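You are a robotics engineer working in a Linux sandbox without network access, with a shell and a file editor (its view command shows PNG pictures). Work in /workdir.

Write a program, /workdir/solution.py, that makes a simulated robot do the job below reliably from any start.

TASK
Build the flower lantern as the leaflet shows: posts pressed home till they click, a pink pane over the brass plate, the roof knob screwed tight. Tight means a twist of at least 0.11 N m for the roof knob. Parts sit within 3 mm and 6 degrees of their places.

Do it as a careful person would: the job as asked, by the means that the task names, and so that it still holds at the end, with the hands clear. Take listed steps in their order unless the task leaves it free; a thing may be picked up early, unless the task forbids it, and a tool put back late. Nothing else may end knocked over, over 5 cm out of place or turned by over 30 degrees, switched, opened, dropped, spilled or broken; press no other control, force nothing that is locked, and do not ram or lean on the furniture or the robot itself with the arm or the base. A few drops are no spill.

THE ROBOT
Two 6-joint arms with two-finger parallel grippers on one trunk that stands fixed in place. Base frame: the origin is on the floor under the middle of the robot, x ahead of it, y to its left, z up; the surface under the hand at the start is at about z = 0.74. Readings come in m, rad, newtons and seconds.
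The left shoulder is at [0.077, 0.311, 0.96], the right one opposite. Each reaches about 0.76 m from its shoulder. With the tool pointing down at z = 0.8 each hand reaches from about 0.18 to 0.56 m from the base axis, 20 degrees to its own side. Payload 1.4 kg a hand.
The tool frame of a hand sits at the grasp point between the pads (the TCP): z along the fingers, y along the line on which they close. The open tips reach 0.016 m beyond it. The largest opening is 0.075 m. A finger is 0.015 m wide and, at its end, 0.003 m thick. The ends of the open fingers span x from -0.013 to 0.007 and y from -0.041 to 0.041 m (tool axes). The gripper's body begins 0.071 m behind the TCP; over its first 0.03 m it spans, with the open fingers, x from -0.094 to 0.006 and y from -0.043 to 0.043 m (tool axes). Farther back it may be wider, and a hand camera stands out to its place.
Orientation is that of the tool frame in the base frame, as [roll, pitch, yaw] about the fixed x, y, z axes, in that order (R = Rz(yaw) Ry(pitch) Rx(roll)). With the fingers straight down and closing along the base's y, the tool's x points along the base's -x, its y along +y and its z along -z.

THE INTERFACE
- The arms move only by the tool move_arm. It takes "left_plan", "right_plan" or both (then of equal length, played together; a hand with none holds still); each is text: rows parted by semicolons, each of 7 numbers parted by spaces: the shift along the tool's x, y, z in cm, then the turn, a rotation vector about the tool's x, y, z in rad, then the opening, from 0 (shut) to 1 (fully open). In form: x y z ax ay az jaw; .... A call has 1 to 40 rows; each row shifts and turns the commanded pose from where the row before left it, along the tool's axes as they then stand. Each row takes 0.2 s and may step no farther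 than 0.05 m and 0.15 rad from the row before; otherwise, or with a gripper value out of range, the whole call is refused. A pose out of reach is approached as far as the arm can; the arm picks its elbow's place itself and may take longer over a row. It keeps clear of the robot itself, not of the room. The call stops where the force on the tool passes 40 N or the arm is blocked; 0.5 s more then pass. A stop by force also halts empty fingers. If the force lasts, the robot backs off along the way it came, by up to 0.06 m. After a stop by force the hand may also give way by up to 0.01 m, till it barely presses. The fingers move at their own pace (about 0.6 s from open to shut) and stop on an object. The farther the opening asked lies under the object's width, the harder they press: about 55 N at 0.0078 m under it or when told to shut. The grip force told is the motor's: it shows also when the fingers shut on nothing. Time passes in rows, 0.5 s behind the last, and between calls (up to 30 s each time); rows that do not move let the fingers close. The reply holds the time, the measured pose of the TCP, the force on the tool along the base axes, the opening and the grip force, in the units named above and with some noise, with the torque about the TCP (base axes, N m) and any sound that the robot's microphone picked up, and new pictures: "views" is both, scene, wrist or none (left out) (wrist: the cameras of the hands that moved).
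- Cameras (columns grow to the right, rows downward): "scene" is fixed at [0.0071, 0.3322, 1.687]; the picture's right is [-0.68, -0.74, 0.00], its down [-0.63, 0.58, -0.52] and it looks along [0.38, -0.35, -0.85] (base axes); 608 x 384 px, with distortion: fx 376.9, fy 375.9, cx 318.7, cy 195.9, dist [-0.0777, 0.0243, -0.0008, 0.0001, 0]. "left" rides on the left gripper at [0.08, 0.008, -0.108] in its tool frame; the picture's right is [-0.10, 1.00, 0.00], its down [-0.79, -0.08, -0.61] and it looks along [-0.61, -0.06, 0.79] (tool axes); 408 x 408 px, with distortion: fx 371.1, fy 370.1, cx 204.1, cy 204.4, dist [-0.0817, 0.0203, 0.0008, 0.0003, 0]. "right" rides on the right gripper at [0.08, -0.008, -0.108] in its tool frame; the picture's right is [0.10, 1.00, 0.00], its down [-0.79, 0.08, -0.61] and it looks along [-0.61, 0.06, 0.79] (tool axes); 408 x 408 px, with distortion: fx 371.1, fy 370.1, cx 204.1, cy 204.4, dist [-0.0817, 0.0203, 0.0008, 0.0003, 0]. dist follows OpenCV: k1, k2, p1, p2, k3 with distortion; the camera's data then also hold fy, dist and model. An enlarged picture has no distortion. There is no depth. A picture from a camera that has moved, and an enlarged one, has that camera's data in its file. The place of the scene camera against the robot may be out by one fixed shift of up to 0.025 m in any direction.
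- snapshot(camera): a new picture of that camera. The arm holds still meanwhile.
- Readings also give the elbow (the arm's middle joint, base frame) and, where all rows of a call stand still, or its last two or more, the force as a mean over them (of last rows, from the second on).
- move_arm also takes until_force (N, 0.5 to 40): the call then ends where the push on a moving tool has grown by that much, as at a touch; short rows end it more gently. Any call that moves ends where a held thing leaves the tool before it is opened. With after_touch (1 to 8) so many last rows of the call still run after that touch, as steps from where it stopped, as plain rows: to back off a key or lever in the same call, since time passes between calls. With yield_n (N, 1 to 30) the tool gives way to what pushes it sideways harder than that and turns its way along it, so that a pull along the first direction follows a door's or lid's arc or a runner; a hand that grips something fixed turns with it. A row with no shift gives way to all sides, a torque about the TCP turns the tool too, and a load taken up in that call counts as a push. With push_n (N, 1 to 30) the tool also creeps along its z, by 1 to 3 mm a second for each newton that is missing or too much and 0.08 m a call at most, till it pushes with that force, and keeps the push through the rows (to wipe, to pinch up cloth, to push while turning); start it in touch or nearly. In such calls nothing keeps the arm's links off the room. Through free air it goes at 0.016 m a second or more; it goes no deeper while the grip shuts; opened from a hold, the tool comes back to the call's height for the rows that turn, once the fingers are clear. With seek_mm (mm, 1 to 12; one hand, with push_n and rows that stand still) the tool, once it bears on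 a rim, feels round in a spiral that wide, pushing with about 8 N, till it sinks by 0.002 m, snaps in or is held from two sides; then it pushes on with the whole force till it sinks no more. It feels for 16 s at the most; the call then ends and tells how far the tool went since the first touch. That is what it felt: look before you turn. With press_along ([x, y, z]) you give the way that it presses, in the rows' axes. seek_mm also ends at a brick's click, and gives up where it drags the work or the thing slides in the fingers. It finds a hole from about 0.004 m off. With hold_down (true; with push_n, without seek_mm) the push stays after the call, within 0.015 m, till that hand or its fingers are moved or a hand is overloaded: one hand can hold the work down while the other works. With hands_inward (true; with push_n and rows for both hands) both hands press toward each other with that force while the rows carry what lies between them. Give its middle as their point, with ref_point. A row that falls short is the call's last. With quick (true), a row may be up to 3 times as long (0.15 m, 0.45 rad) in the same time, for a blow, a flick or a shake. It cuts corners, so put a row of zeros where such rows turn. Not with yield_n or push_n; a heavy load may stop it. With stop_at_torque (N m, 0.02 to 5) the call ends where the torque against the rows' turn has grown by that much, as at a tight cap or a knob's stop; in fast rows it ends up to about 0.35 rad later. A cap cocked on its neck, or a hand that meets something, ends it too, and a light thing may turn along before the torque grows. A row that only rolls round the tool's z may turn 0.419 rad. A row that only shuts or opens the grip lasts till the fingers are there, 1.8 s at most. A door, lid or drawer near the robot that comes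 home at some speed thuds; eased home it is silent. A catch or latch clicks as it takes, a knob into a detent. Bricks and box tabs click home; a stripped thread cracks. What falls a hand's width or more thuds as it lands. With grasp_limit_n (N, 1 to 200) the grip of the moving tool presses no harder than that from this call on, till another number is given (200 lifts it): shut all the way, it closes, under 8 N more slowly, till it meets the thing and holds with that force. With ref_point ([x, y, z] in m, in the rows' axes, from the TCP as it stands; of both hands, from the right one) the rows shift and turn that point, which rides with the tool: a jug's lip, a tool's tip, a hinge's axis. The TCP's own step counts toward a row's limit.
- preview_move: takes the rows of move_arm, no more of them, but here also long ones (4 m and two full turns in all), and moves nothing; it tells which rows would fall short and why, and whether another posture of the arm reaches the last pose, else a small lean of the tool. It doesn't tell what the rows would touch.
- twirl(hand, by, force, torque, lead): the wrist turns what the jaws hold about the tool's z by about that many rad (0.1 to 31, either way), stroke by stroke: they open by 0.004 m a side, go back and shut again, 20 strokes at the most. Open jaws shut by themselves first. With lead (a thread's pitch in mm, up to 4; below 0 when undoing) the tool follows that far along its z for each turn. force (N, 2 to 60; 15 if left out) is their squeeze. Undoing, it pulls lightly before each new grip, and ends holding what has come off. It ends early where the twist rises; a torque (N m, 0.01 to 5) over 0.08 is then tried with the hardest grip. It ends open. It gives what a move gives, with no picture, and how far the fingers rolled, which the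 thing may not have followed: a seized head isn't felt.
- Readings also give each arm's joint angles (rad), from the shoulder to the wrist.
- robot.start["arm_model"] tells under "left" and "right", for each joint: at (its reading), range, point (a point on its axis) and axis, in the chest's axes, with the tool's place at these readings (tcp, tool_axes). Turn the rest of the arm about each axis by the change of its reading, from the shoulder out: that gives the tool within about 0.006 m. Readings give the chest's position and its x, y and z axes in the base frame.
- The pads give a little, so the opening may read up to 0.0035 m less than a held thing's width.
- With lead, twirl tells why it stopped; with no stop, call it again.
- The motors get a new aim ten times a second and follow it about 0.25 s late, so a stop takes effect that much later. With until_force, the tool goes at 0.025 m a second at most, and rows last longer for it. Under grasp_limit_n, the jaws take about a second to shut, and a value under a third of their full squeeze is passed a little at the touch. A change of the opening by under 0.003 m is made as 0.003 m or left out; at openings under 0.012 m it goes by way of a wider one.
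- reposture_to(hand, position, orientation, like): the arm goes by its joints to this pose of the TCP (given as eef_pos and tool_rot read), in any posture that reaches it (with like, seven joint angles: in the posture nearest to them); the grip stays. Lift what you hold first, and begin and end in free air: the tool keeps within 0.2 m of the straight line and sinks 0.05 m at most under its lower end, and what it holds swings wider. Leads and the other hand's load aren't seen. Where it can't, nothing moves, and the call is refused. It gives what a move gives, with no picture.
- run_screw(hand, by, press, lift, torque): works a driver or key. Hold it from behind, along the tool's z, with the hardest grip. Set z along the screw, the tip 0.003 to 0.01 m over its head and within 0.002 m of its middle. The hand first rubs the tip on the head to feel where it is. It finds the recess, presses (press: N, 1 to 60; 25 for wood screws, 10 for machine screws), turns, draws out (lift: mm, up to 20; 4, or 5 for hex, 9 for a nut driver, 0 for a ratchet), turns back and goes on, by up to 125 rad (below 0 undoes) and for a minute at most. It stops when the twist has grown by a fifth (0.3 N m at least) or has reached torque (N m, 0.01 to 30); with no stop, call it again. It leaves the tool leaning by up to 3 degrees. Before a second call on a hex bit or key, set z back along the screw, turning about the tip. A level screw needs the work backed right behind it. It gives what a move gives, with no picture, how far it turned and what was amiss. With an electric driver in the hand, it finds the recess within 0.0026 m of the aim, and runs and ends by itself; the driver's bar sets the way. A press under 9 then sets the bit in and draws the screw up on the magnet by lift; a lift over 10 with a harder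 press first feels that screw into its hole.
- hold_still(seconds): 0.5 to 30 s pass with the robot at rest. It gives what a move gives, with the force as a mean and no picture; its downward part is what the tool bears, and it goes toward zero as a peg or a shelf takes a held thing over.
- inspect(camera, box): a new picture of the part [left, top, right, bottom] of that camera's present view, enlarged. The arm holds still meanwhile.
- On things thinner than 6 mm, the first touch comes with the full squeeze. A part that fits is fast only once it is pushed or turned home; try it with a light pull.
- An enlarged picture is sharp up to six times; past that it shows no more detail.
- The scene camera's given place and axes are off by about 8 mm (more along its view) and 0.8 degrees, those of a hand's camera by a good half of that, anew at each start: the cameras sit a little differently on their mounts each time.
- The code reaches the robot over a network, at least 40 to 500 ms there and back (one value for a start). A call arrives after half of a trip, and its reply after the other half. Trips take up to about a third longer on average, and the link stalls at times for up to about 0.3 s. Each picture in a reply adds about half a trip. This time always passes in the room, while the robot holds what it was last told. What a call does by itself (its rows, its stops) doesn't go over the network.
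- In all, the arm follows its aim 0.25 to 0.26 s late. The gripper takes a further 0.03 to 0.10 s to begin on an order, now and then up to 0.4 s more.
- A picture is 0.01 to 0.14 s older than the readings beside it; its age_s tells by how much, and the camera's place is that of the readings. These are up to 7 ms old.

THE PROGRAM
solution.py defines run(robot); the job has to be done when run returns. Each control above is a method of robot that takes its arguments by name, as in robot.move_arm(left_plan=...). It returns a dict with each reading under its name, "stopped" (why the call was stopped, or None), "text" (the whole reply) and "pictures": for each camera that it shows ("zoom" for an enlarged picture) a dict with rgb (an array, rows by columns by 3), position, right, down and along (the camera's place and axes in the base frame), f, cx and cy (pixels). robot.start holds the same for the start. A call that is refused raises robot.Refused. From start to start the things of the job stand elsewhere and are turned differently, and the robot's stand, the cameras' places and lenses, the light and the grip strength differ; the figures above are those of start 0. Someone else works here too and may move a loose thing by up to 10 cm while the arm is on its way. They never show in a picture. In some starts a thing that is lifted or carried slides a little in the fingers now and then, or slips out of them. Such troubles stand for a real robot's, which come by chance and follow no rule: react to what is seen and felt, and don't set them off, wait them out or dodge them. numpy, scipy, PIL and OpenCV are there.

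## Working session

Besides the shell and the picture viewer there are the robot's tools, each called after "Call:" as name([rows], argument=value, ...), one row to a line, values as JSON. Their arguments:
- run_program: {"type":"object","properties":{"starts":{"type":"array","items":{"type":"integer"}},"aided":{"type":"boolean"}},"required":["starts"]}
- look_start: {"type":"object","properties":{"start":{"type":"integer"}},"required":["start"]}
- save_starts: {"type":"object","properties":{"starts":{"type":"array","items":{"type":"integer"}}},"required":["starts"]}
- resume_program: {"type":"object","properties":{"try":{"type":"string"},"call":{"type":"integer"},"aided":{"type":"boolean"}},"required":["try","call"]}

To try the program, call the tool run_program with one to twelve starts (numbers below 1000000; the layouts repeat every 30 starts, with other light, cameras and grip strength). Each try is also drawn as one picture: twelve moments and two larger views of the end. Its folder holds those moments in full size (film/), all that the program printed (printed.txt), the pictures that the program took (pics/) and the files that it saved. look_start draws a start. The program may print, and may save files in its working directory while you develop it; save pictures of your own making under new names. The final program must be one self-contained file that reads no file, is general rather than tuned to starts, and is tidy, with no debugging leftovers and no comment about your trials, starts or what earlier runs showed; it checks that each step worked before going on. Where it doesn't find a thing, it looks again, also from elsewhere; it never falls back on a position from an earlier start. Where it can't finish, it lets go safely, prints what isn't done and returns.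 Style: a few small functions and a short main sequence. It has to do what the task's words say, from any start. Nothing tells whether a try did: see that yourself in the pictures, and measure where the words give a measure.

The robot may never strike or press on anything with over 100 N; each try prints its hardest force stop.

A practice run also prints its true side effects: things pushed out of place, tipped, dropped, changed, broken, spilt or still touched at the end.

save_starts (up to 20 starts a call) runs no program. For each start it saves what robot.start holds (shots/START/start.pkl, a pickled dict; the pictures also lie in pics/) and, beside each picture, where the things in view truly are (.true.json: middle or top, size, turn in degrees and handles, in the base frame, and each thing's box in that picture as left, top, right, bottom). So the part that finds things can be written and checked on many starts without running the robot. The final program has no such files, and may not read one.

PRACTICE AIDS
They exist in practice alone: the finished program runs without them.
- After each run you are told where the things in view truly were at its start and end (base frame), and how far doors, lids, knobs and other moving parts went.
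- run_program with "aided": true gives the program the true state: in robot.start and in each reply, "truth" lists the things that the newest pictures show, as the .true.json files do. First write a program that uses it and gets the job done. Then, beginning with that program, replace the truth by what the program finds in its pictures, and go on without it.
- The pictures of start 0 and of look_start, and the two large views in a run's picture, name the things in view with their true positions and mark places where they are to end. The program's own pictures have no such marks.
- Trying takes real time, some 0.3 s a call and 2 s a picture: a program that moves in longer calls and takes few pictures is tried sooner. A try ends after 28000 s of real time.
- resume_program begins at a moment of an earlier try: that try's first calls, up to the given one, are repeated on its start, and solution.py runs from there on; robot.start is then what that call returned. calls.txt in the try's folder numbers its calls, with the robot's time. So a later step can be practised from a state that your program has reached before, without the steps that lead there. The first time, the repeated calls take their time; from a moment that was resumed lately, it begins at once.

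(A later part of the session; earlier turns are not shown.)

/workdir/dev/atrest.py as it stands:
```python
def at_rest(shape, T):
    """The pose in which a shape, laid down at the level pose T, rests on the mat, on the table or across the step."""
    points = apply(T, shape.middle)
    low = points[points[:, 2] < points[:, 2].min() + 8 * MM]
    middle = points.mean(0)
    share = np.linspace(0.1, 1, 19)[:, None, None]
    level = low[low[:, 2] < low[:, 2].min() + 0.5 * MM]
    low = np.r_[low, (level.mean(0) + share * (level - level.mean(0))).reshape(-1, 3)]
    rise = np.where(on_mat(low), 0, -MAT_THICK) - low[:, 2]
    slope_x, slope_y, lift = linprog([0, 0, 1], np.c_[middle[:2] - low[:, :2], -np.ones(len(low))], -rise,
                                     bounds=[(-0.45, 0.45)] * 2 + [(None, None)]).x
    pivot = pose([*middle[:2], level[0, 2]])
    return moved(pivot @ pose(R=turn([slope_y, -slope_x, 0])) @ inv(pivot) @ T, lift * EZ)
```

```bash
cd /workdir; cat src/l_find.py src/n_job.py; cat dev/dbg.py dev/tr.py dev/x7.py dev/build.py
```

```text
# ---------------------------------------------------------------- finding the parts

# Places from which to look: the hand's x, y and z on the board, and its heading.
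LOOKOUTS = [(-0.06, 0.1, 0.21, 0), (-0.06, 0.3, 0.21, 0), (-0.14, 0.38, 0.22, 0), (-0.21, 0.3, 0.23, 0),
            (-0.14, 0.2, 0.22, 0), (-0.21, 0.1, 0.23, 0), (-0.14, 0.01, 0.22, 0)]
MORE_LOOKOUTS = [(-0.02, 0.02, 0.17, 0), (-0.02, 0.2, 0.17, 0), (-0.1, 0.42, 0.2, -25), (-0.18, 0.3, 0.18, -30),
                 (-0.18, 0.1, 0.18, 30)]
ROUNDS = [([], 0.35), (LOOKOUTS, 0.2), (MORE_LOOKOUTS, 0.1)]
AREA = np.array([[-0.236, -0.48], [0.19, 0.48]])
LEANS = np.array([pose()] + [pose(R=turn(angle * DEG * np.r_[way, 0])) for angle in (5, 10, 17, 26, 38, 50)
                            for way in ROUND[::2]])


def travel(world, arm, goal):
    """Takes the hand to the goal, with the other arm out of the way."""
    for other in world.arms:
        home = other.calibration.robot_on_board @ other.home
        if other is not arm and span(other.T, home) > 0.05:
            other.go(*route(world, other, home))
    if arm.go(*route(world, arm, goal)):
        near = [part for part in world.loose if part in world.things() and math.dist(part.T[:3, 3], arm.T[:3, 3]) < 0.25]
        raise Trouble(f"the {arm.side} arm was stopped on its way", *(part for part in near if not part.holder))


def look_from(world, arm, poses):
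    """A list with the picture from the first of the poses that the hand can get to, or an empty one."""
    goal = next((T for T in poses if within_reach(world, arm, T) and room(world, T, OPEN) > 0.02), None)
    with suppress(NoWay):
        if goal is not None:
            arm.jaw = OPEN
            travel(world, arm, goal)
            view, = world.look(arm).views
            view.local, view.holder = view.T, None
            return [view]
    return []


def look_round(world, lookouts):
    """Pictures from those lookouts, on either side of the board, that a hand can get to."""
    views = []
    for side in (1, -1):
        for x, y, z, yaw in lookouts:
            poses = (hand_pose([x, side * y, z + up], side * yaw * DEG, tilt * DEG) for up in (0, 0.04) for tilt in range(0, 30, 5))
            for arm in free_arms(world, side * (y + 0.1))[:1]:
                views += look_from(world, arm, poses)
    return views


def in_sight(world, arm, T, part):
    """Whether other things leave most of the part open to the camera of a hand at pose T."""
    others = world.things(*world.with_load(part))
    return hidden((T @ arm.mount)[:3, 3], apply(part.T, part.shape.middle), others).mean() < 0.5


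def look_closely(world, part, count):
    """Up to so many pictures of the part, from different sides."""
    views, middle = [], apply(part.T, part.centre)
    middle[2] = max(apply(thing.T, thing.centre)[2] for thing in world.with_load(part))
    for arm in free_arms(world, middle[1]):
        for swing in np.array([0, 65, -65, 115, -115, 30, -30]) * DEG:
            poses = (hand_pose(middle, bearing(arm, part.T) + swing, tilt * DEG) @ pose(-far * EZ)
                     for far in (0.1, 0.12, 0.15, 0.19) for tilt in (20, 5, 35, -10))
            if len(views) < count:
                views += look_from(world, arm, (T for T in poses if T[2, 3] > 0.105 and in_sight(world, arm, T, part)))
    return views


def resting(part, posture, xs, ys, things):
    """The poses in which the part, put down in that posture at each x and y, comes to rest on the things.

    It stays level where its middle is borne, and elsewhere leans so that its middle comes lowest.
    """
    points, step = apply(posture, part.shape.middle), xs[1] - xs[0]
    rim = int(np.linalg.norm(points, axis=1).max() / step) + 1
    wider = [axis[0] + step * np.arange(-rim, len(axis) + rim) for axis in (xs, ys)]
    table = np.stack(np.meshgrid(*wider, [-MAT_THICK], indexing="ij"), -1)
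    ground = relief(1000 * EZ, table.reshape(-1, 3), things).reshape(table.shape[:2]).astype(np.float32)
    lifts = np.full((len(LEANS), len(xs), len(ys)), -1, np.float32)
    for lift, lean in zip(lifts, LEANS):
        leaning = apply(lean, points)
        leaning = leaning[np.argsort(-leaning[:, 2])]
        underside = dict(zip(map(tuple, (leaning[:, :2] / step).round().astype(int) + rim), leaning[:, 2].tolist()))
        for (i, j), z in underside.items():
            np.maximum(lift, ground[i:i + len(xs), j:j + len(ys)] - z, out=lift)
    middles = [apply(lean @ posture, part.centre)[2] + 3 * MM * lean_of(lean) for lean in LEANS]
    lowest = (lifts.T + middles).T.argmin(0) * (ground[rim:-rim, rim:-rim] < lifts[0] - MM)
    poses = (LEANS @ posture)[lowest]
    poses[..., :3, 3] += np.dstack([*np.meshgrid(xs, ys, indexing="ij"), np.take_along_axis(lifts, lowest[None], 0)[0]])
    return poses.reshape(-1, 4, 4)


def likely_poses(world, views, part, tip, area, count):
    """The places in an area at which the part, tipped over by about that much, best explains the pictures' edges.

    Each is a score with the poses there and round about.
    """
    posture, known = part.tipped(tip), world.things(part)
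    turns, size = 1 if tip == 90 else max(part.turns, 4), np.abs(apply(posture, part.shape.middle)[:, :2]).max()
    step, found = 0.007 if size > 0.04 else 0.004, []
    xs, ys = (np.arange(*ends, step) for ends in area.T)
    about = round(0.007 / step) * np.array([0, 1, -1, len(ys), -len(ys), len(ys) + 1, len(ys) - 1, 1 - len(ys), -1 - len(ys)])
    fields, tints = [edge_field(view, step / 0.0027, known) for view in views], []
    for view in views if part.tint is not None else []:
        bare = (view.heights([world.room, *known]) < 0).astype(np.float32)
        tints.append(cv2.GaussianBlur(np.dstack([view.tinted(part.tint) * bare, bare]), (0, 0), 8))
    for yaw in [0] if turns > 4 else np.arange(-np.pi / turns, np.pi / turns, 0.007 / size):
        level = upright(0, 0, 0, yaw) @ posture
        poses = resting(part, level, xs, ys, known)
        middles, edges, tinted = poses[:, :3] @ np.r_[part.centre, 1], *np.zeros((2, 2, len(poses)))
        for view, field, tint in zip_longest(views, fields, tints):
            pixels = view.project(middles)
            seen = np.flatnonzero(view.inside(pixels, -20))
            edges[:, seen] += edge_scores(view, field, part.shape, poses[seen], 150)
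            if tint is not None:
                tinted += tint[tuple(np.clip(pixels.astype(int), 0, view.size - 1).T[::-1])].T * view.inside(pixels)
        raised = np.clip((middles[:, 2] - apply(level, part.centre)[2]) / 0.02, 0, 1)
        scores = edges[0] / (edges[1] + 20) + 0.5 * tinted[0] / (tinted[1] + 1) - 0.25 * raised
        scores -= 0.15 * np.arccos(np.minimum(poses[:, 2, :3] @ level[2, :3], 1))
        found += [(scores[i], poses.take(i + about, 0, mode="clip")) for i in np.argsort(-scores)[:200]]
    best = []
    for score, poses in sorted(found, key=lambda entry: -entry[0]):
        if len(best) < count and all(math.dist(poses[0, :3, 3], others[0, :3, 3]) > 0.02 for _, others in best):
            best.append((score, poses))
    return best


def spun(part, place, tip, handicap):
    """Guesses for the part on a level place, tipped over by that much and turned every way."""
    part.local = part.tipped(tip)
    angles = np.arange(0, 360 if tip % 180 else 360 / part.turns, 15) * DEG
    return [(place @ upright(0, 0, 0, angle) @ part.local, part.doubt([3, 3, 1], 3, 8), 7, handicap) for angle in angles]


def locate(world, views, part, seats):
    """Gives the part the pose that the pictures bear out best, on one of the seats or anywhere else.

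    Returns its lead over the best pose elsewhere, and over the best in another posture.
    """
    def apart(T, other):
        return math.dist(apply(T, part.centre), apply(other, part.centre))

    def weigh(rough, guesses, holder=None):
        tried.append((rough, world.settle(views, part, guesses) + 0.03 * bool(holder), part.T, holder))

    tried = [(0.7, 0, pose([1, 1, 1]), None)]
    tips = {0: 0} | {tip: handicap * (0.4 if part.found_again else 1) for tip, handicap in part.tips.items()}
    for seat in seats:
        part.holder, part.local = seat.holder, seat.local
        guesses = [(moved(seat.local, rise * EZ), part.doubt(2, 2, 3), 6, 0) for rise in np.arange(0, seat.depth + MM, 4 * MM)]
        weigh(0.5, guesses + part.nearby(), seat.holder)
    for tip in [tip for tip in tips if tip % 90 == 0]:
        rough, fine, T, _ = max(tried, key=lambda entry: sum(entry[:2]))
        area = apply(T, part.centre)[:2] + [[-0.02], [0.02]] if rough + fine > 1.25 else AREA
        part.holder = part.local = None
        for rough, poses in likely_poses(world, views, part, tip, area, 4 if area is AREA else 1):
            part.local = poses[0]
            weigh(rough, [(T, part.doubt([4, 4, 1.5], 4, 5), radius, tips[tip] + 0.2 * abs(lean_of(T) - tip * DEG))
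                          for T in poses for radius in (4, 9)])
    _, _, T, holder = max(tried[1:], key=lambda entry: sum(entry[:2]))
    ground = upright(*apply(T, part.centre)[:2], apply(T, part.shape.middle)[:, 2].min())
    for tip, rise in [(tip, 0) for tip in tips if tip % 180] + [(0, 0), (0, part.seat.depth)] * bool(holder):
        weigh(0, spun(part, moved(ground, rise * EZ), tip, tips[tip]), holder)
    rated = [(fine + max(rough for rough, _, other, _ in tried if apart(T, other) < 0.015), T, holder)
             for _, fine, T, holder in tried]
    best, part.local, holder = max(rated[1:], key=lambda entry: entry[0])
    elsewhere = [score for score, T, _ in rated if apart(T, part.T) > 0.03]
    otherwise = [score for score, T, _ in rated if lean_of(inv(T) @ part.T) > 45 * DEG]
    part.hand_to(holder)
    return best - max(elsewhere), best - max([0, *otherwise])


def search(world, parts, rounds):
    """Looks for the parts, round by round; each round gives lookouts, and the lead that a find then needs."""
    views, missing = [], list(parts)
    for lookouts, enough in rounds:
        views += look_round(world, lookouts) if missing else []
        for part in list(missing):
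            believed = Seat(part.local, part.holder)
            seats = [seat for seat in (believed, part.origin, part.seat) if seat.local is not None]
            lead, clear = locate(world, views, part, seats) if lookouts else (0, 0)
            for _ in range(1 if lookouts else 2):
                if lead < 0.25 or clear < 0.15:
                    views += look_closely(world, part, 3)
                    lead, clear = locate(world, views, part, seats)
            if lead > enough:
                missing.remove(part)
            else:
                part.local, part.holder = believed.local, believed.holder
    for part in missing:
        if part.local is None:
            raise Trouble(f"the {part.name} was not found")
    return views


def showing(world, views, tint, part, points):
    """How much of the tint the views show at those points of the part (mm)."""
    points = apply(part.T, np.array(points) * MM)
    return np.concatenate([[0], *(view.at(view.tinted(tint), points, world.things()) for view in views)]).mean()


def survey(world):
    """Finds the parts, and sorts the panes so that the pink ones go over the brass plate and across from it."""
    world.find_board()
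    views = search(world, [world.base, world.roof, world.frame, world.candle, world.cup, world.knob], ROUNDS[1:])
    faces = [[x, y, z] for x in (-28, 28) for y in (-2, 2) for z in (40, 60, 80)]
    pink = sorted(world.panes, key=lambda pane: showing(world, views, PINK, pane, faces))[2:]
    plate = np.array([[-66.5, y, z] for y in (-12, 0, 12) for z in (9, 15)])
    brass = [showing(world, views, BRASS, world.base, plate @ turn(k * np.pi / 2 * EZ)) for k in range(4)]
    pairs = [[pane for pane in world.panes if (pane in pink) == wanted] for wanted in (True, False)]
    if max(brass[1::2]) > max(0.3, *brass[::2]):
        pairs.reverse()
    world.panes = [pane for pair in zip(*pairs) for pane in pair]


# ---------------------------------------------------------------- the job

def lay_knob_ready(world, site):
    """Stands the knob where the lantern will neither be in its way nor hide it."""
    def suits(place):
        return abs(place[1] - site[1]) > 0.15 and place[0] < -0.04

    if not (suits(world.knob.T[:2, 3]) and lean_of(world.knob.T) < 20 * DEG):
        set_aside(world, world.knob, site - [0, 0.2], suits)


def fit_cup_and_candle(world):
    put_in(world, world.cup, Seat(upright(0, 0, DECK), world.base, 6))
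    put_in(world, world.candle, Seat(upright(0, 0, 4 * MM), world.cup, 16))


def bring_base_near(world):
    seat = choose_site(world)
    site = seat.T[:2, 3]
    for part in (world.roof, world.frame):
        if not vacant(world, site, 0.078, world.things(part)):
            set_aside(world, part, part.T[:2, 3], lambda place: np.abs(place - site).max() > 0.17)
    lay_knob_ready(world, site)
    put_in(world, world.base, seat, rise=0.012)
    lay_knob_ready(world, site)


def fit_posts(world):
    for post, (x, y) in zip(world.posts, [(1, -1), (1, 1), (-1, -1), (-1, 1)]):
        seat = Seat(upright(x * PITCH, y * PITCH, 14 * MM), world.base, 10)
        put_in(world, post, seat, rise=0.025)
        if not post.clicked:
            press_home(world, post, seat)


def fit_panes(world):
    for pane, (x, y) in zip(world.panes, [(1, 0), (0, 1), (-1, 0), (0, -1)]):
        put_in(world, pane, Seat(upright(x * PITCH, y * PITCH, DECK, x * np.pi / 2), world.base, 98), rise=0.03)


def fit_frame_and_roof(world):
    lay_knob_ready(world, world.base.T[:2, 3])
    put_in(world, world.frame, Seat(upright(0, 0, 124 * MM), world.base, 8))
    put_in(world, world.roof, Seat(upright(0, 0, 4 * MM), world.frame, 7))


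def fit_knob(world):
    seat = Seat(upright(0, 0, 61.6 * MM), world.roof, 8.4, swing=95 * DEG)
    world.knob.seat = seat
    screw_on(world, seat)


def stand_clear(world, arm):
    """Puts down what the hand still holds, and takes it out of the way."""
    if arm.held:
        with suppress(Trouble):
            set_aside(world, arm.held, arm.T[:2, 3])
    if part := arm.held:
        arm.go(moved(arm.T, -arm.T[2, 3] * EZ), until_force=8)
        let_go(arm)
        draw_back(world, arm, part)
    if arm.located:
        arm.go(*route(world, arm, arm.calibration.robot_on_board @ arm.home))


STEPS = {"finding the parts": survey, "cup and candle": fit_cup_and_candle, "setting the base near": bring_base_near,
         "posts": fit_posts, "panes": fit_panes, "frame and roof": fit_frame_and_roof, "knob": fit_knob}


def run(robot):
    world, left = World(robot), list(STEPS)
    try:
        for name, step in STEPS.items():
            insist(world, step)
            left.remove(name)
        print("The lantern is built.")
    except (Trouble, robot.Refused) as trouble:
        print(f"Stopped, as {trouble}. Not done: {', '.join(left)}.")
    for arm in sorted(world.arms, key=lambda arm: not arm.held):
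        with suppress(Trouble, robot.Refused):
            stand_clear(world, arm)


import pickle, sys, time, os, traceback
np.set_printoptions(precision=1, suppress=True, linewidth=200)
_log = open('log.txt', 'w', buffering=1)
_G = dict(n=0, W=None, robot=None, pics=True)
def log(*a): _log.write(' '.join(map(str, a)) + '\n')
def f1(v): return ','.join(f'{x:.1f}' for x in np.ravel(v))
def sd(T): return f1(step_of(T) / spread(1, 1))
def truths(r):
    c = r['truth']; return c['things'] if isinstance(c, dict) else c
class Recorder:
    def __init__(self, robot):
        self.r, self.Refused, self.start, self.f, self.n = robot, robot.Refused, robot.start, open('rec.pkl', 'wb'), 0
        self.put('start', {}, robot.start); _G['robot'] = self; self.last = robot.start
    def put(self, name, kw, reply):
        d = dict(reply); d['pictures'] = {c: {**p, 'rgb': cv2.imencode('.png', np.ascontiguousarray(p['rgb']), [16, 1])[1]} for c, p in (reply.get('pictures') or {}).items()}
        pickle.dump((name, kw, d), self.f); self.f.flush()
    def __getattr__(self, name):
        def call(**kw):
            reply = getattr(self.r, name)(**kw); self.put(name, kw, reply); self.n += 1; self.last = reply if 'time_s' in reply else self.last
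            if reply.get('pictures'): self.lastpic = reply
            extra = [l for l in reply['text'].split('\n') if not l.startswith(('stops so far', 'time_s', 'left_', 'right_', 'chest', 'left joints', 'right joints', 'truth')) and name not in ('snapshot', 'inspect')]
            if extra or reply['stopped']: log(f'    c{self.n}', name, {k: v for k, v in kw.items() if 'plan' not in k and k != 'press_along'}, ' | '.join(extra)[:600 if name == 'twirl' else 200])
            return reply
        return call
def overlay(fit, view):
    im = (255 * (view.rgb[..., ::-1] / 255.) ** 0.7).astype(np.uint8).copy()
    for e in fit.edges:
        if e.view is not view: continue
        s = e.thing.shape
        a, b = (view.project(apply(e.thing.T, s.middle[e.index] + t * s.half[e.index])) for t in (-.5, .5))
        for p, q, m in zip(a, b, e.miss):
            c = (0, 255, 0) if abs(m) < 1 else (0, 0, 255) if np.isfinite(m) else (255, 128, 0)
            cv2.line(im, tuple((p * 16).astype(int)), tuple((q * 16).astype(int)), c, 1, cv2.LINE_AA, 4)
    return im
def dump_state(W):
    allt = [W.board] + W.posts + W.panes + W.loose + W.arms
    ix = lambda t: None if t is None else allt.index(t)
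    return dict(parts=[(None if p.local is None else p.local.copy(), ix(p.holder), (p.name, getattr(p, 'clicked', 0), getattr(p, 'fitted', 0), (p.seat.local, ix(p.seat.holder), p.seat.depth) if hasattr(p, 'seat') else None)) for p in allt], stand=W.stand.local,
                arms=[dict(state=a.calibration.state.copy(), P=a.calibration.P.copy(), mount=a.mount, jaw=a.jaw, held=ix(a.held), located=a.located, angles=a.angles, reading=a.reading, opening=a.opening) for a in W.arms])
def load_state(W, st):
    allt = [W.board] + W.posts + W.panes + W.loose + W.arms
    for p, (local, h, name) in zip(allt, st['parts']): p.local, p.holder, p.clicked = local, None if h is None else allt[h], name[1] is True
    for p, (local, h, name) in zip(allt, st['parts']):
        if len(name) > 2 and name[3]: p.fitted, p.seat = name[2], Seat(name[3][0], None if name[3][1] is None else allt[name[3][1]], name[3][2] / MM)
    for a, d in zip(W.arms, st['arms']):
        a.calibration.state, a.calibration.P = d['state'], d['P']; a.held = None if d['held'] is None else allt[d['held']]
        for k in ('mount', 'jaw', 'located', 'angles', 'reading', 'opening'): setattr(a, k, d[k])
        a.shape = hand_shape(a.opening); a.errors = a.calibration.errors(a.angles, a.calibration.state)
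_states = open('states.pkl', 'wb')
def checkpoint(W, tag):
    pickle.dump((_G['robot'].n, tag, dump_state(W)), _states); _states.flush()
def read_states(run):
    out = []
    with open(f'/workdir/runs/{run}/states.pkl', 'rb') as f:
        while True:
            try: out.append(pickle.load(f))
            except EOFError: return out
def resumed(robot, run, call):
    with open(f'/workdir/runs/{run}/rec.pkl', 'rb') as f: st = pickle.load(f)[2]
    st['pictures'] = {c: {**p, 'rgb': cv2.imdecode(p['rgb'], 1)} for c, p in st['pictures'].items()}
    now, robot.start = robot.start, st; robot.n = call
    robot.f.seek(0); robot.f.truncate()
    with open(f'/workdir/runs/{run}/rec.pkl', 'rb') as f:
        for i in range(call + 1):
            r = pickle.load(f)
            if 'left_opening' in r[2]: now = robot.last = r[2]
            pickle.dump(r if i == 0 else (r[0], r[1], {**r[2], 'pictures': {}}), robot.f)
    W = World(robot); load_state(W, [s for n, t, s in read_states(run) if n == call][-1])
    for a in W.arms: a.read(now)
    if W.base.holder is None: W.base.local = upright(*W.base.T[:2, 3], 0, yaw_of(W.base.T))
    return W
_look = World.look
def look(self, arm, *a, **k):
    _G['W'] = self; checkpoint(self, 'look'); c = _G['robot'].n; fit = _look(self, arm, *a, **k); _G['n'] += 1
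    who = sys._getframe(1).f_code.co_name
    views = fit.views
    if _G['pics']:
        for i, v in enumerate(views): cv2.imwrite(f'n{c:04d}{"abcde"[i]}.jpg', overlay(fit, v))
    sup = lambda *t: '%d/%d' % fit.support(*t)
    log(f'  n{c:04d}', who, arm.side[0], 'board', sup(self.board), '' if fit.anchored else 'ADRIFT', sd(inv(fit.expected[0]) @ arm.local),
        *[f'| {p.name} {sup(p)} {sd(inv(e) @ p.local)}' for p, e in list(zip(fit.nodes, fit.expected))[1:]])
    return fit
World.look = look
_settle = World.settle
def settle(self, views, part, guesses):
    a = part.T; s = _settle(self, views, part, guesses)
    if not isinstance(part.holder, Arm) and sys._getframe(1).f_code.co_name != 'locate': log('  settled', part.name, f'{s:.2f}', sd(inv(a) @ part.T))
    return s
World.settle = settle
def traced(name, after=None, before=None):
    fn = globals()[name]
    def wrapper(*a, **k):
        if before: before(*a, **k)
        out = fn(*a, **k)
        if after: after(out, *a, **k)
        return out
    globals()[name] = wrapper
def seat_err(part, seat): return sd(inv(part.nearest_turn(seat.T)) @ part.T)
def tilt_of(T): return np.arctan2(-T[2, 0], -T[2, 2]) / DEG
traced('next_move', lambda o, W, p, g, *a: log('  chose', o[0].side, '' if o[2] is g else 'REST', 'tilt', f1(tilt_of(o[1])), f1(o[1][:3, 3] / MM), 'headings', f1([heading(p.T @ o[1]) / DEG, heading(o[3] @ o[1]) / DEG])))
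traced('put_in', lambda o, W, p, s, *a, **k: log('  FINAL', p.name, seat_err(p, s)), lambda W, p, *a, **k: (checkpoint(W, p.name), log('==', p.name, 'c', _G['robot'].n, 't', _G['robot'].last['time_s'])))
traced('align', lambda o, W, arm, s, h: log('  aligned', seat_err(arm.held, s), f1(arm.force)))
def _pd(o, arm, force, s, **k):
    if arm.held and _G.get('seat'): log('  pushed', force, seat_err(arm.held, _G['seat']), f1(arm.force))
traced('push_down', _pd)
traced('carry', None, lambda W, p, seat, *a, **k: _G.update(seat=seat))
traced('set_down', None, lambda W, arm, seat, *a, **k: _G.update(seat=seat))
traced('enter', lambda o, W, arm, s, *a: log('  entered', seat_err(arm.held, s), f1(arm.force)))
traced('sink', lambda o, W, arm, s: log('  sunk', seat_err(arm.held, s), f1(arm.force)))
traced('pick', lambda o, W, arm, p, g, r: log('  picked', o, arm.opening, sd(inv(g) @ inv(p.local))))
traced('press_home', None, lambda W, p, seat: (_G.update(seat=seat), checkpoint(W, 'press')))
def _fh(W, arm, view): _G['fh'] = arm.held.local
def _fh2(o, W, arm, view):
    d = step_of(inv(_G['fh']) @ arm.held.local) / spread(1, 1)
    if np.abs(d).max() > .6: log('  SHIFTED', f1(d))
traced('follow_hold', _fh2, _fh)
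traced('locate', lambda o, W, views, p, seats: log('  located', p.name, f'lead {o[0]:.2f} {o[1]:.2f}', len(views), 'on', getattr(p.holder, 'name', None), f1(apply(p.T, p.centre) / MM), 'lean', f1(lean_of(p.T) / DEG), 'yaw', f1(yaw_of(p.T) / DEG)))
traced('showing', lambda o, W, v, t, p, *a: log('  showing', p.name, f'{o:.2f}'))
traced('recover', None, lambda W, ps: ps and (checkpoint(W, 'recover'), log('  FIND', [p.name for p in ps], 'c', _G['robot'].n)))
traced('set_aside', None, lambda W, p, *a, **k: (checkpoint(W, p.name), log('== aside', p.name, 'c', _G['robot'].n)))
def print(*a, _print=print, **k): _print(*a, **k); log('  SAID', *a, 'c', _G['robot'].n)
traced('regrip', lambda o, W, arm, k, s: log('  gap', f1(o / MM), 'roof', f1(yaw_of(W.roof.local) / DEG), 'base', sd(W.base.T)))
traced('roll', lambda o, arm, k, a, *r, **kw: kw and log('  rolled', f1(a / DEG), o, arm.reply[arm.side + '_moment'], f1(arm.force)))
RESUME = None
def _wrap(name, fn):
    def step(W):
        log('#####', name, 'c', _G['robot'].n, 'cpu', round(time.process_time()), 'real', round(time.time() - _T0))
        try: fn(W)
        except Trouble: raise
        except BaseException: log(traceback.format_exc()); raise
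        checkpoint(W, name)
    return step
STEPS = {name: _wrap(name, fn) for name, fn in STEPS.items()}
_run, _T0 = run, time.time()
def run(robot):
    global World
    robot = Recorder(robot)
    if RESUME:
        W = resumed(robot, *RESUME[:2]); World = lambda robot: W
        for name in list(STEPS)[:RESUME[2]]: del STEPS[name]
    _run(robot); log('END c', robot.n, 'cpu', round(time.process_time()), 'real', round(time.time() - _T0))
#!/usr/bin/env python3
"""build.py [extra files | python lines...]: src/*.py (+extras) -> solution.py"""
import sys,glob,ast
s=''.join(open(f).read() for f in sorted(glob.glob('/workdir/src/*.py')))+''.join(open('/workdir/dev/'+a).read() if a.endswith('.py') else a+'\n' for a in sys.argv[1:])
ast.parse(s); open('/workdir/solution.py','w').write(s)
```

```bash
cd /workdir/dev; cat lg around t46.py t39.py calls.py t56.py; cat common.py
```

```text
#!/bin/bash
# lg RUN [from-pattern] [n lines]
f=$(ls -d /workdir/runs/$1*)/log.txt
sed -n "/${2:-.}/,\$p" $f | grep -v '^ *[~^]\|^  File\|^    [a-z][a-z_]*[( ]' | sed 's/-0\.0\b/0/g; s/\b0\.0\b/0/g; s/\b0\./\./g' | cut -c1-${4:-170} | head -${3:-80}
#!/bin/bash
# around RUN PATTERN before after
f=$(ls -d /workdir/runs/$1*)/log.txt
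grep -v "look_from" $f | grep -m${5:-1} -B${3:-10} -A${4:-4} "$2" | sed 's/-0\.0\b/0/g; s/\b0\.0\b/0/g; s/\b0\./\./g' | cut -c1-150
"""t46.py RUNGLOB: held part's estimate against truth at the look after each look"""
from common import *
def tr(r):
    c=r.get('truth'); return [] if not c else c['things'] if isinstance(c,dict) else c
H={'post':59,'pane':49,'cup':10,'candle':30.5,'frame':5.5,'roof':35,'knob':14,'base':15}
for g in sys.argv[1:]:
  for d in sorted(glob.glob(f'/workdir/runs/{g}*')):
    run=os.path.basename(d); rec=records(run)
    if len(rec)<50: continue
    R=Replay(run); W=World(R)
    o=next(np.array(t['centre']) for r in rec for t in tr(r[2]) if t['name']=='lantern base'); o[2]=.748
    out=[]; last=None
    for n,tag,st in read_states(run):
        if tag!='look': continue
        load_state(W,st)
        for a in W.arms:
            p=a.held
            if p is None or p.holder is not a: continue
            a.read([r[2] for r in rec[:n+1] if 'left_opening' in r[2]][-1])
            c=apply(p.T,H[p.name]*MM*EZ)
            ts=[t for t in tr(rec[n][2]) if t['name'].split()[-1]==p.name]
            if not ts or lean_of(p.T)>.5: continue
            t=min(ts,key=lambda t:np.linalg.norm(np.array(t['centre'])-o-c))
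            e=(np.array(t['centre'])-o-c)/MM
            if np.linalg.norm(e)>25: continue
            if abs(e[2])>2.4 or abs(t['tilt']-lean_of(p.T)/DEG)>2.2:
                k=(p.name,a.side[0])
                if k==last and len(out[-1])>150: continue
                if k!=last: out.append(f'{p.name} {a.side[0]}:')
                out[-1]+=f" c{n} {e[2]:.0f}/{t['tilt']-lean_of(p.T)/DEG:.0f}"; last=k
    print(run,' ; '.join(out))
"""t39.py RUN a b name: truth of a thing whenever it changes"""
from common import *
rec=records(sys.argv[1]); a,b=int(sys.argv[2]),int(sys.argv[3]); last=None
def tr(r):
    c=r.get('truth'); return [] if not c else c['things'] if isinstance(c,dict) else c
for n in range(a,min(b+1,len(rec))):
    s=' | '.join(f"{t['name'].split()[-1]} {f1(np.array(t['centre'])*1e3)} y{t['yaw']:.0f} t{t['tilt']}" for t in tr(rec[n][2]) if t['name'].split()[-1] in sys.argv[4:]).replace('.0','')
    if s and s!=last: print(f'c{n}',s,end=';  '); last=s
print()
from common import *
rec=records(sys.argv[1]); a,b=int(sys.argv[2]),int(sys.argv[3])
for i,(n,kw,d) in enumerate(rec):
    if a<=i<=b and n not in('snapshot','inspect'):
        side=[s for s in('left','right') if s+'_plan' in kw or kw.get('hand')==s][0]; plan=kw.get(side+'_plan','')
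        rows=np.array([[float(x) for x in r.split()] for r in plan.split(';')]) if plan else np.zeros((1,7))
        print(i,n[:4],side[0],len(rows),rows[:,:3].sum(0)*10,round(rows[-1,6],2),{k:v for k,v in kw.items() if 'plan' not in k and k!='press_along'} or '','->',np.array(d[side+'_eef_pos'])*1e3,np.array(d[side+'_wrist_force']),d[side+'_opening'],d['stopped'] or '', d['text'] if len(sys.argv)>4 else '')
from common import *
import re,collections
rows=[]
for d in sorted(sum((glob.glob(f'/workdir/runs/{g}*') for g in sys.argv[1:]),[])):
    run=os.path.basename(d); rec=records(run); L=open(d+'/log.txt').read().split('\n'); cur=None; name=None
    for l in L:
        m=re.match(r'== (\w+) c',l)
        if m: name=m[1]
        if l.startswith('##### knob'): name='knob'
        m=re.match(r'  chose (\w+) +(REST)? *tilt (\S+)',l)
        if m: cur=dict(run=run,name=name,side=m[1],tilt=float(m[3]),n=0,c0=None,push=[])
        m=re.match(r'  n(\d+) watch',l)
        if m and cur: cur['c']=int(m[1]); cur['c0']=cur['c0'] or cur['c']
        if l.startswith('  aligned') and cur: cur['n']+=1
        if (l.startswith('  entered') or 'did not go' in l) and cur:
            r=[x[2] for x in rec[:cur['c']] if 'left_opening' in x[2]][-1]
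            cur['elbow']=r[cur['side']+'_joint angles'][3]; cur['ok']='entered' in l; rows.append(cur); cur=None
for name in ('cup','candle','post','pane','frame','roof','knob'):
    v=[r for r in rows if r['name']==name]
    print(name,len(v),collections.Counter(r['n'] for r in v))
    for r in v:
        if r['n']>1: print('   ',r['run'],r['c0'],r['side'],r['tilt'],r['elbow'],r['n'],r['ok'],r['c']-r['c0'])
e=np.array([[r['elbow'],r['n'],r['c']-r['c0']] for r in rows])
for lo,hi in((0,.4),(.4,.6),(.6,.8),(.8,1),(1,1.3),(1.3,1.6),(1.6,3)):
    s=e[(e[:,0]>=lo)&(e[:,0]<hi)]; print(lo,hi,len(s),s[:,1:].mean(0) if len(s) else '')
import sys,pickle,glob,json,time
sys.path.insert(0,'/workdir/dev')
for f in sorted(glob.glob('/workdir/src/*.py')): exec(compile(open(f).read(),f,'exec'))
from mont import mont
from scipy.optimize import linprog
exec(open("/workdir/dev/atrest.py").read())
np.set_printoptions(precision=2,suppress=True,linewidth=200)
def campose(p):
    u,_,v=np.linalg.svd(np.c_[p['right'],p['down'],p['along']]); return pose(p['position'],u@v)
def load(run): return {n:(p,a) for n,p,a in pickle.load(open(f'/workdir/runs/{run}/log.pkl','rb'))}
def rectify(v,x0,x1,y0,y1,z=0,res=1.0):
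    X,Y=np.meshgrid(np.arange(x1,x0,-res),np.arange(y1,y0,-res),indexing='ij')
    px=v.project(np.dstack([X,Y,np.full_like(X,z)])*MM)
    return (v.colours(px)*v.inside(px)[...,None]).astype(np.uint8)[...,::-1]
def gam(rgb): return (255*(np.asarray(rgb)/255.)**0.6).astype(np.uint8)
def draw(fit,view,k=2,things=None):
    im=cv2.resize(gam(view.rgb)[...,::-1],None,fx=k,fy=k,interpolation=cv2.INTER_CUBIC).copy()
    for e in fit.edges:
        if e.view is not view: continue
        s=e.thing.shape
        a,b=(view.project(apply(e.thing.T,s.middle[e.index]+t*s.half[e.index])) for t in(-.5,.5))
        for p,q,m in zip(a,b,e.miss):
            c=(0,255,0) if abs(m)<1 else (0,0,255) if np.isfinite(m) else (255,128,0)
            cv2.line(im,tuple((((p+.5)*k-.5)*16).astype(int)),tuple((((q+.5)*k-.5)*16).astype(int)),c,1,cv2.LINE_AA,4)
    return im
def records(run):
    out=[]
    with open(glob.glob(f'/workdir/runs/{run}*/rec.pkl')[0],'rb') as f:
        while True:
            try: out.append(pickle.load(f))
            except Exception: return out
def unpack(d):
    d=dict(d); d['pictures']={c:{**p,'rgb':cv2.imdecode(p['rgb'],1)} for c,p in d['pictures'].items()}; return d
class Diverged(BaseException): pass
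class Replay:
    class Refused(Exception): pass
    def __init__(self,run): self.rec=records(run); self.start=unpack(self.rec[0][2]); self.n=0
    def __getattr__(self,name):
        def call(**kw):
            self.n+=1
            if self.n>=len(self.rec) or self.rec[self.n][0]!=name: raise Diverged(self.n,name)
            return unpack(self.rec[self.n][2])
        return call
import os
_src=open('/workdir/dev/dbg.py').read()
for _a,_b in (('def f1','def truths'),('def overlay','_states = open'),('def read_states','def resumed'),('def seat_err','def tilt_of')): exec(_src[_src.index(_a):_src.index(_b)])
def tilt_of(T): return np.arctan2(-T[2, 0], -T[2, 2]) / DEG
def offline(run, call=None):
    """World at a checkpoint of a run; the robot replays the calls that follow."""
    run=os.path.basename(glob.glob(f'/workdir/runs/{run}*')[0])
    R=Replay(run); n,tag,st=[s for s in read_states(run) if call is None or s[0]<=call][-1]
    W=World(R); load_state(W,st); R.n=n
    for a in W.arms: a.read([r[2] for r in R.rec[:n+1] if 'left_opening' in r[2]][-1])
    return W,R
```

```bash
cd /workdir/dev; awk '/##### panes/{f=1} f' ../runs/048_start84/log.txt | cut -c1-190 | head -120
```

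```text
##### panes c 317 cpu 150 real 1328
== pane c 317 t 475.0
  chose right  tilt 10.0 -9.6,0.0,87.0 headings -0.0,90.0
  n0318 pick r board 89/91  -0.1,0.2,-0.2,-0.0,-0.0,0.0
  settled pane 0.84 -0.2,-0.4,0.0,1.4,-0.0,-0.1
  n0323 pick r board 94/95  0.5,1.1,0.2,-0.1,0.1,-0.1
  picked True 0.0024 0.1,-0.1,2.3,-0.3,-0.1,-0.2
  n0327 watch r board 404/409  1.3,-1.0,-0.1,0.1,0.1,0.1 | base 58/83 -0.2,0.0,0.0,-0.0,-0.0,-0.0 | pane 52/54 -0.0,0.0,0.1,0.0,0.0,0.1
  n0330 watch r board 485/502  0.6,-0.5,-0.4,0.1,0.1,0.1 | base 103/140 -0.1,0.1,-0.0,-0.0,0.0,0.1 | pane 100/124 0.0,0.0,0.0,0.0,-0.0,-0.0
  settled base 0.82 0.0,-0.0,-0.0,-0.0,0.0,0.0
  n0334 watch r board 472/500  0.1,-0.1,-0.3,0.0,0.0,-0.0 | base 103/141 0.1,0.0,-0.0,-0.0,0.0,-0.0 | pane 99/123 -0.0,0.1,-0.1,0.0,0.0,-0.0
  settled base 0.83 0.0,-0.0,-0.0,-0.0,0.0,0.0
  aligned -0.4,0.3,100.0,0.2,0.2,0.0 0.2,-0.8,-2.7
  pushed 5 -0.0,0.2,90.4,0.1,0.2,0.0 4.2,2.0,1.3
  n0338 watch r board 388/395  -0.0,0.1,0.1,-0.0,-0.1,-0.0 | base 61/85 -0.0,0.1,0.0,-0.0,-0.0,-0.1 | pane 42/46 -0.0,-0.0,0.0,-0.0,0.0,0.0
  entered 0.1,0.2,90.3,0.1,0.2,0.2 4.2,2.0,1.3
  n0342 watch r board 353/358  -0.6,-0.0,-0.3,0.1,-0.0,-0.1 | base 55/89 0.2,-0.2,-0.0,-0.0,-0.0,0.1 | pane 30/35 0.0,0.0,0.0,-0.0,-0.0,0.0
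  n0345 watch r board 311/316  -0.1,-0.1,-0.6,0.0,-0.1,-0.0 | base 57/83 -0.2,0.2,-0.0,-0.0,-0.0,-0.1 | pane 20/21 0.0,0.0,-0.0,0.0,-0.0,-0.0
  n0348 watch r board 258/263  0.1,-0.4,-0.3,0.1,0.0,0.1 | base 56/83 0.0,-0.0,-0.0,0.0,-0.0,0.0 | pane 8/9 -0.1,-0.0,0.0,0.0,0.0,0.0
  pushed 5 0.2,0.5,-0.1,0.1,-0.1,0.1 -2.5,-1.4,5.8
  sunk 0.2,0.5,-0.1,0.1,-0.1,0.1 -2.5,-1.4,5.8
  n0353 release r board 262/266  -0.7,0.4,0.2,-0.0,0.0,-0.1 | base 68/98 0.1,-0.1,-0.0,0.0,0.0,0.0
  settled pane 0.84 -0.0,-0.2,-0.4,-0.1,0.0,0.1
  FINAL pane -0.5,0.1,0.0,0.0,0.0,0.1
== pane c 353 t 518.7
  chose right  tilt 10.0 -9.6,0.0,87.0 headings -0.0,0.0
  n0354 pick r board 80/82  0.0,1.3,-0.3,-0.3,-0.0,-0.1
  settled pane 0.79 -0.2,-0.1,0.0,1.7,0.0,-0.1
  n0359 pick r board 74/78  0.1,-0.4,-0.2,0.0,0.0,0.1
  picked True 0.0024 -0.6,-0.1,0.6,0.1,-0.4,0.1
  n0363 watch r board 341/355  0.3,0.3,-0.3,-0.1,-0.0,-0.1 | base 30/49 0.1,0.2,-0.0,-0.0,0.0,-0.0 | pane 46/54 -0.0,-0.0,0.0,-0.0,0.0,0.0
  n0371 watch r board 418/436  0.3,0.2,0.1,0.1,-0.0,-0.0 | base 62/89 -0.3,-0.0,-0.0,0.0,0.0,-0.0 | pane 88/119 0.0,-0.1,-0.0,-0.1,-0.0,-0.2
  settled base 0.78 -0.0,-0.0,-0.0,0.0,0.0,-0.0
  aligned -0.5,-0.3,99.2,-0.2,0.1,-0.4 2.9,2.0,0.0
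  pushed 5 -0.6,-0.2,92.0,-0.1,0.1,-0.4 1.8,1.5,1.3
  n0375 watch r board 328/343  -0.0,0.1,0.2,-0.0,0.0,-0.0 | base 32/56 0.2,0.0,-0.0,-0.0,-0.0,0.1 | pane 35/46 -0.0,0.0,0.0,0.0,0.0,0.0
  entered -0.7,0.0,91.9,-0.0,0.1,-0.4 1.8,1.5,1.3
  n0379 watch r board 280/290  0.1,0.3,-0.3,-0.0,-0.0,-0.0 | base 28/63 0.1,0.1,-0.0,0.0,0.0,-0.0 | pane 28/35 0.0,-0.0,0.0,-0.0,-0.0,0.0
  n0383 watch r board 217/225  -0.1,-0.6,0.1,0.0,0.1,0.2 | base 15/71 -0.1,-0.2,-0.0,-0.0,-0.0,0.1 | pane 15/19 0.0,0.2,0.0,0.1,-0.0,0.1
  n0387 watch r board 175/180  0.3,0.4,-0.5,-0.1,0.0,-0.1 | base 17/68 0.2,-0.0,-0.0,-0.0,-0.0,-0.0 | pane 5/8 -0.0,-0.0,0.0,-0.0,0.0,0.0
  pushed 5 -0.7,0.3,-0.2,0.2,-0.1,0.2 2.2,1.9,7.9
  sunk -0.7,0.3,-0.2,0.2,-0.1,0.2 2.2,1.9,7.9
  n0392 release r board 211/217  -0.1,-0.4,0.5,0.1,0.0,0.0 | base 18/76 -0.1,-0.1,-0.0,-0.0,-0.0,-0.0
  settled pane 0.84 -0.0,-0.3,-0.2,-0.2,0.1,0.1
  FINAL pane -0.4,-0.0,0.0,0.0,0.0,0.3
== pane c 392 t 565.9
  chose right  tilt 10.0 -9.6,0.0,87.0 headings -0.0,90.0
  n0393 pick r board 65/66  0.1,-0.4,-0.2,0.0,0.0,0.1
  settled pane 0.77 0.0,-0.2,0.0,1.6,-0.1,0.1
  n0397 pick r board 59/60  0.1,1.1,0.3,-0.2,0.0,-0.2
  picked True 0.0024 -0.2,-0.1,1.5,-0.1,0.1,-0.2
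  SHIFTED -0.1,-0.0,-5.9,0.0,0.1,-0.0
  n0401 watch r board 288/299  0.4,-0.3,-1.0,0.1,0.0,-0.1 | base 20/40 0.1,0.1,-0.0,0.0,-0.0,-0.0 | pane 50/55 -0.1,-0.0,-0.0,0.0,0.0,-0.0
  n0403 watch r board 324/339  -0.4,-0.3,-0.7,0.2,-0.0,-0.2 | base 49/79 0.2,-0.3,-0.0,0.0,-0.0,0.1 | pane 104/126 -0.2,-0.0,0.0,0.0,0.2,0.0
  settled base 0.76 -0.0,-0.0,-0.0,0.0,-0.0,-0.0
  n0406 watch r board 326/339  -0.0,0.0,0.0,0.0,0.0,-0.0 | base 46/79 -0.0,-0.0,-0.0,0.0,-0.0,0.0 | pane 104/127 -0.2,-0.0,0.0,0.0,0.2,0.0
  settled base 0.76 -0.0,-0.0,-0.0,0.0,-0.0,-0.0
  n0409 watch r board 324/339  -0.0,-0.0,0.0,0.0,0.0,-0.0 | base 48/79 -0.0,-0.0,-0.0,0.0,-0.0,0.0 | pane 102/127 -0.2,-0.1,0.0,-0.0,0.1,0.1
  settled base 0.77 -0.0,-0.0,-0.0,0.0,-0.0,-0.0
  n0412 watch r board 325/340  -0.0,-0.0,0.0,0.0,0.0,-0.0 | base 47/79 -0.0,0.0,-0.0,0.0,0.0,0.0 | pane 108/127 -0.3,-0.1,0.1,-0.0,0.2,0.1
  settled base 0.77 -0.0,-0.0,-0.0,0.0,0.0,-0.0
  aligned -4.5,-0.1,106.8,-0.4,1.3,0.0 -2.0,0.9,17.0
  pushed 5 -4.5,-0.4,106.8,-0.2,1.4,0.0 -2.9,-0.3,7.3
  n0416 watch r board 287/300  -0.1,0.2,-0.3,-0.0,-0.0,-0.0 | base 23/41 -0.0,0.1,-0.0,0.0,-0.0,0.0 | pane 46/55 -0.1,-0.0,-0.0,-0.0,0.0,-0.0
  n0425 watch r board 341/347  -0.2,-0.1,-0.1,0.0,0.0,-0.1 | base 44/76 -0.0,-0.1,-0.0,-0.0,-0.0,-0.0 | pane 84/129 -0.2,-0.2,-0.0,-0.2,0.1,0.2
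  settled base 0.77 0.0,-0.0,-0.0,-0.0,-0.0,0.0
  aligned -0.2,-0.2,100.1,-0.3,0.1,0.2 1.5,1.0,1.1
  pushed 5 -0.4,-0.0,98.2,-0.3,0.1,0.2 -0.3,0.6,2.5
  n0429 watch r board 289/303  -0.0,-0.0,-0.4,0.0,0.0,0.0 | base 22/40 -0.0,0.0,-0.0,0.0,-0.0,0.1 | pane 40/51 -0.1,0.1,-0.0,0.0,0.0,-0.1
  n0433 watch r board 339/349  -0.0,-0.2,0.2,0.0,0.0,-0.1 | base 41/76 -0.0,0.0,-0.0,-0.0,-0.0,-0.1 | pane 88/129 -0.1,-0.1,-0.1,-0.1,0.1,0.3
  settled base 0.77 -0.0,-0.0,-0.0,-0.0,-0.0,-0.0
  n0439 watch r board 342/349  -0.1,-0.0,-0.0,0.0,-0.0,-0.1 | base 45/76 0.1,0.1,-0.0,-0.0,-0.0,0.0 | pane 85/129 -0.2,-0.1,-0.1,0.0,0.1,0.1
  settled base 0.77 -0.0,-0.0,-0.0,-0.0,-0.0,-0.0
  aligned -0.6,-0.2,100.7,0.0,-0.0,0.1 1.1,0.4,0.1
  pushed 5 -0.7,0.3,98.4,-0.0,-0.1,-0.1 -4.5,-1.2,-0.1
  n0443 watch r board 287/305  0.1,-0.1,-0.5,0.1,0.0,0.1 | base 22/39 -0.1,-0.0,-0.0,0.0,-0.0,0.1 | pane 36/52 -0.1,0.0,-0.0,0.0,0.0,-0.1
  n0448 watch r board 339/347  0.3,-0.4,0.1,0.0,0.0,0.1 | base 42/77 -0.1,0.2,-0.0,-0.0,-0.0,-0.1 | pane 86/129 -0.1,-0.0,-0.0,0.0,0.1,0.2
  settled base 0.76 0.0,-0.0,-0.0,-0.0,-0.0,0.0
  n0452 watch r board 340/350  0.2,0.1,-0.1,-0.0,0.1,-0.0 | base 45/72 0.1,-0.1,-0.0,-0.0,-0.0,0.0 | pane 83/129 -0.2,-0.0,-0.0,0.0,0.1,0.0
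  settled base 0.78 -0.0,-0.0,-0.0,-0.0,0.0,0.0
  aligned -0.7,0.3,101.1,-0.1,0.0,0.1 4.2,1.5,0.8
  pushed 5 -1.3,1.4,97.9,-0.1,0.0,0.1 3.3,1.1,6.7
  n0456 watch r board 286/305  -0.2,-0.0,-0.5,0.0,-0.0,-0.0 | base 23/39 -0.0,-0.0,-0.0,-0.0,-0.0,0.1 | pane 36/49 -0.0,-0.0,-0.0,-0.0,0.0,-0.0
  n0460 watch r board 344/351  -0.1,-0.2,0.0,0.0,-0.0,-0.0 | base 46/73 0.0,0.0,-0.0,-0.0,-0.0,-0.1 | pane 89/129 -0.1,-0.1,-0.0,-0.0,0.0,0.1
  settled base 0.79 -0.0,-0.0,-0.0,-0.0,-0.0,-0.0
  aligned 0.0,-0.4,100.9,-0.1,0.2,0.1 -3.6,-1.0,0.1
  pushed 5 -0.9,1.3,97.0,0.2,0.3,0.0 3.6,2.7,9.2
  SHIFTED -0.1,0.2,-3.9,0.0,0.0,-0.1
  n0464 watch r board 286/303  -0.1,-0.1,-0.5,0.0,-0.0,-0.1 | base 20/39 -0.1,0.1,-0.0,-0.0,-0.0,0.0 | pane 38/49 -0.1,0.0,0.0,-0.0,0.0,-0.0
  entered -1.0,1.3,93.6,0.1,0.4,-0.1 3.6,2.7,9.2
  n0466 watch r board 250/267  -0.8,-0.3,-0.2,0.1,-0.2,-0.1 | base 5/32 0.1,-1.2,-0.0,-0.0,0.0,-0.4 | pane 22/39 0.0,0.0,0.0,0.0,-0.0,0.0
  SAID Trying again, as the pane jammed on its way down. c 467
  FIND ['pane', 'base'] c 467
  n0469 look_from l board 230/236  0.0,0.2,-0.1,-0.0,0.0,0.0
  n0471 look_from l board 186/191  0.4,1.5,1.0,-0.2,0.2,-0.1
  n0473 look_from l board 121/129  -1.2,0.4,-0.3,-0.1,-0.3,0.1
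  settled base 0.91 -0.1,0.6,-0.4,0.0,-0.1,0.5
  settled base 0.34 -4.8,-7.2,-0.0,-0.7,-0.2,1.0
  settled base 0.91 0.2,-0.7,-0.4,-0.0,-0.1,0.2
  settled base 0.35 -4.2,-5.3,-0.4,-0.1,-0.0,0.0
  located base lead 0.57 1.41 3 on None -124.9,-54.0,11.6 lean 0.1 yaw 0.2
##### panes c 474 cpu 200 real 1769
== pane c 474 t 663.0
  FINAL pane -0.5,0.1,0.0,0.0,0.0,0.1
== pane c 474 t 663.0
  FINAL pane -0.4,-0.0,0.0,0.0,0.0,0.3
== pane c 474 t 663.0
  chose right  tilt 11.6 -15.5,-1.1,105.6 headings -0.5,90.5
  n0477 watch r board 308/320  -0.3,0.1,0.0,-0.0,0.0,-0.2 | base 17/38 0.2,0.3,-0.0,-0.0,0.0,-0.1 | pane 27/55 0.0,-0.0,0.0,-0.0,-0.0,0.1
  n0482 watch r board 345/357  0.6,-0.2,0.2,0.1,0.1,0.1 | base 40/73 -0.1,0.2,0.0,-0.0,0.0,-0.0 | pane 49/123 0.1,-0.2,0.0,-0.1,-0.0,0.1
  settled base 0.74 -0.0,-0.0,0.0,-0.0,0.0,-0.0
  n0493 watch r board 338/356  0.1,-0.2,0.2,0.1,0.0,-0.1 | base 34/69 0.2,0.0,-0.0,-0.0,0.0,0.0 | pane 45/132 0.0,0.0,0.0,-0.1,-0.0,0.2
  settled base 0.75 -0.0,-0.0,0.0,-0.0,0.0,-0.0
  n0500 watch r board 346/356  -0.3,0.4,0.1,-0.0,0.0,-0.1 | base 39/70 -0.1,-0.2,-0.0,-0.0,0.0,-0.0 | pane 46/132 -0.0,-0.1,0.0,-0.1,0.0,0.1
  settled base 0.74 -0.0,-0.0,-0.0,-0.0,0.0,-0.0
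  aligned -0.1,-0.1,99.9,-0.1,0.0,0.3 0.6,0.5,1.3
  pushed 5 0.1,0.0,93.8,-0.1,0.0,0.2 0.5,1.2,2.5
  n0504 watch r board 287/308  0.3,0.3,0.1,-0.1,0.0,0.0 | base 19/39 0.0,0.1,-0.0,-0.0,0.0,0.1 | pane 25/49 0.0,0.0,0.0,-0.0,-0.0,0.0
  entered -0.3,0.5,93.6,0.0,0.1,0.1 0.5,1.2,2.5
  n0506 watch r board 276/286  -1.8,0.1,-0.3,-0.0,-0.5,-0.1 | base 14/32 0.3,-1.0,-0.0,0.0,0.0,-0.2 | pane 26/49 0.0,0.2,0.0,0.1,-0.0,0.1
```

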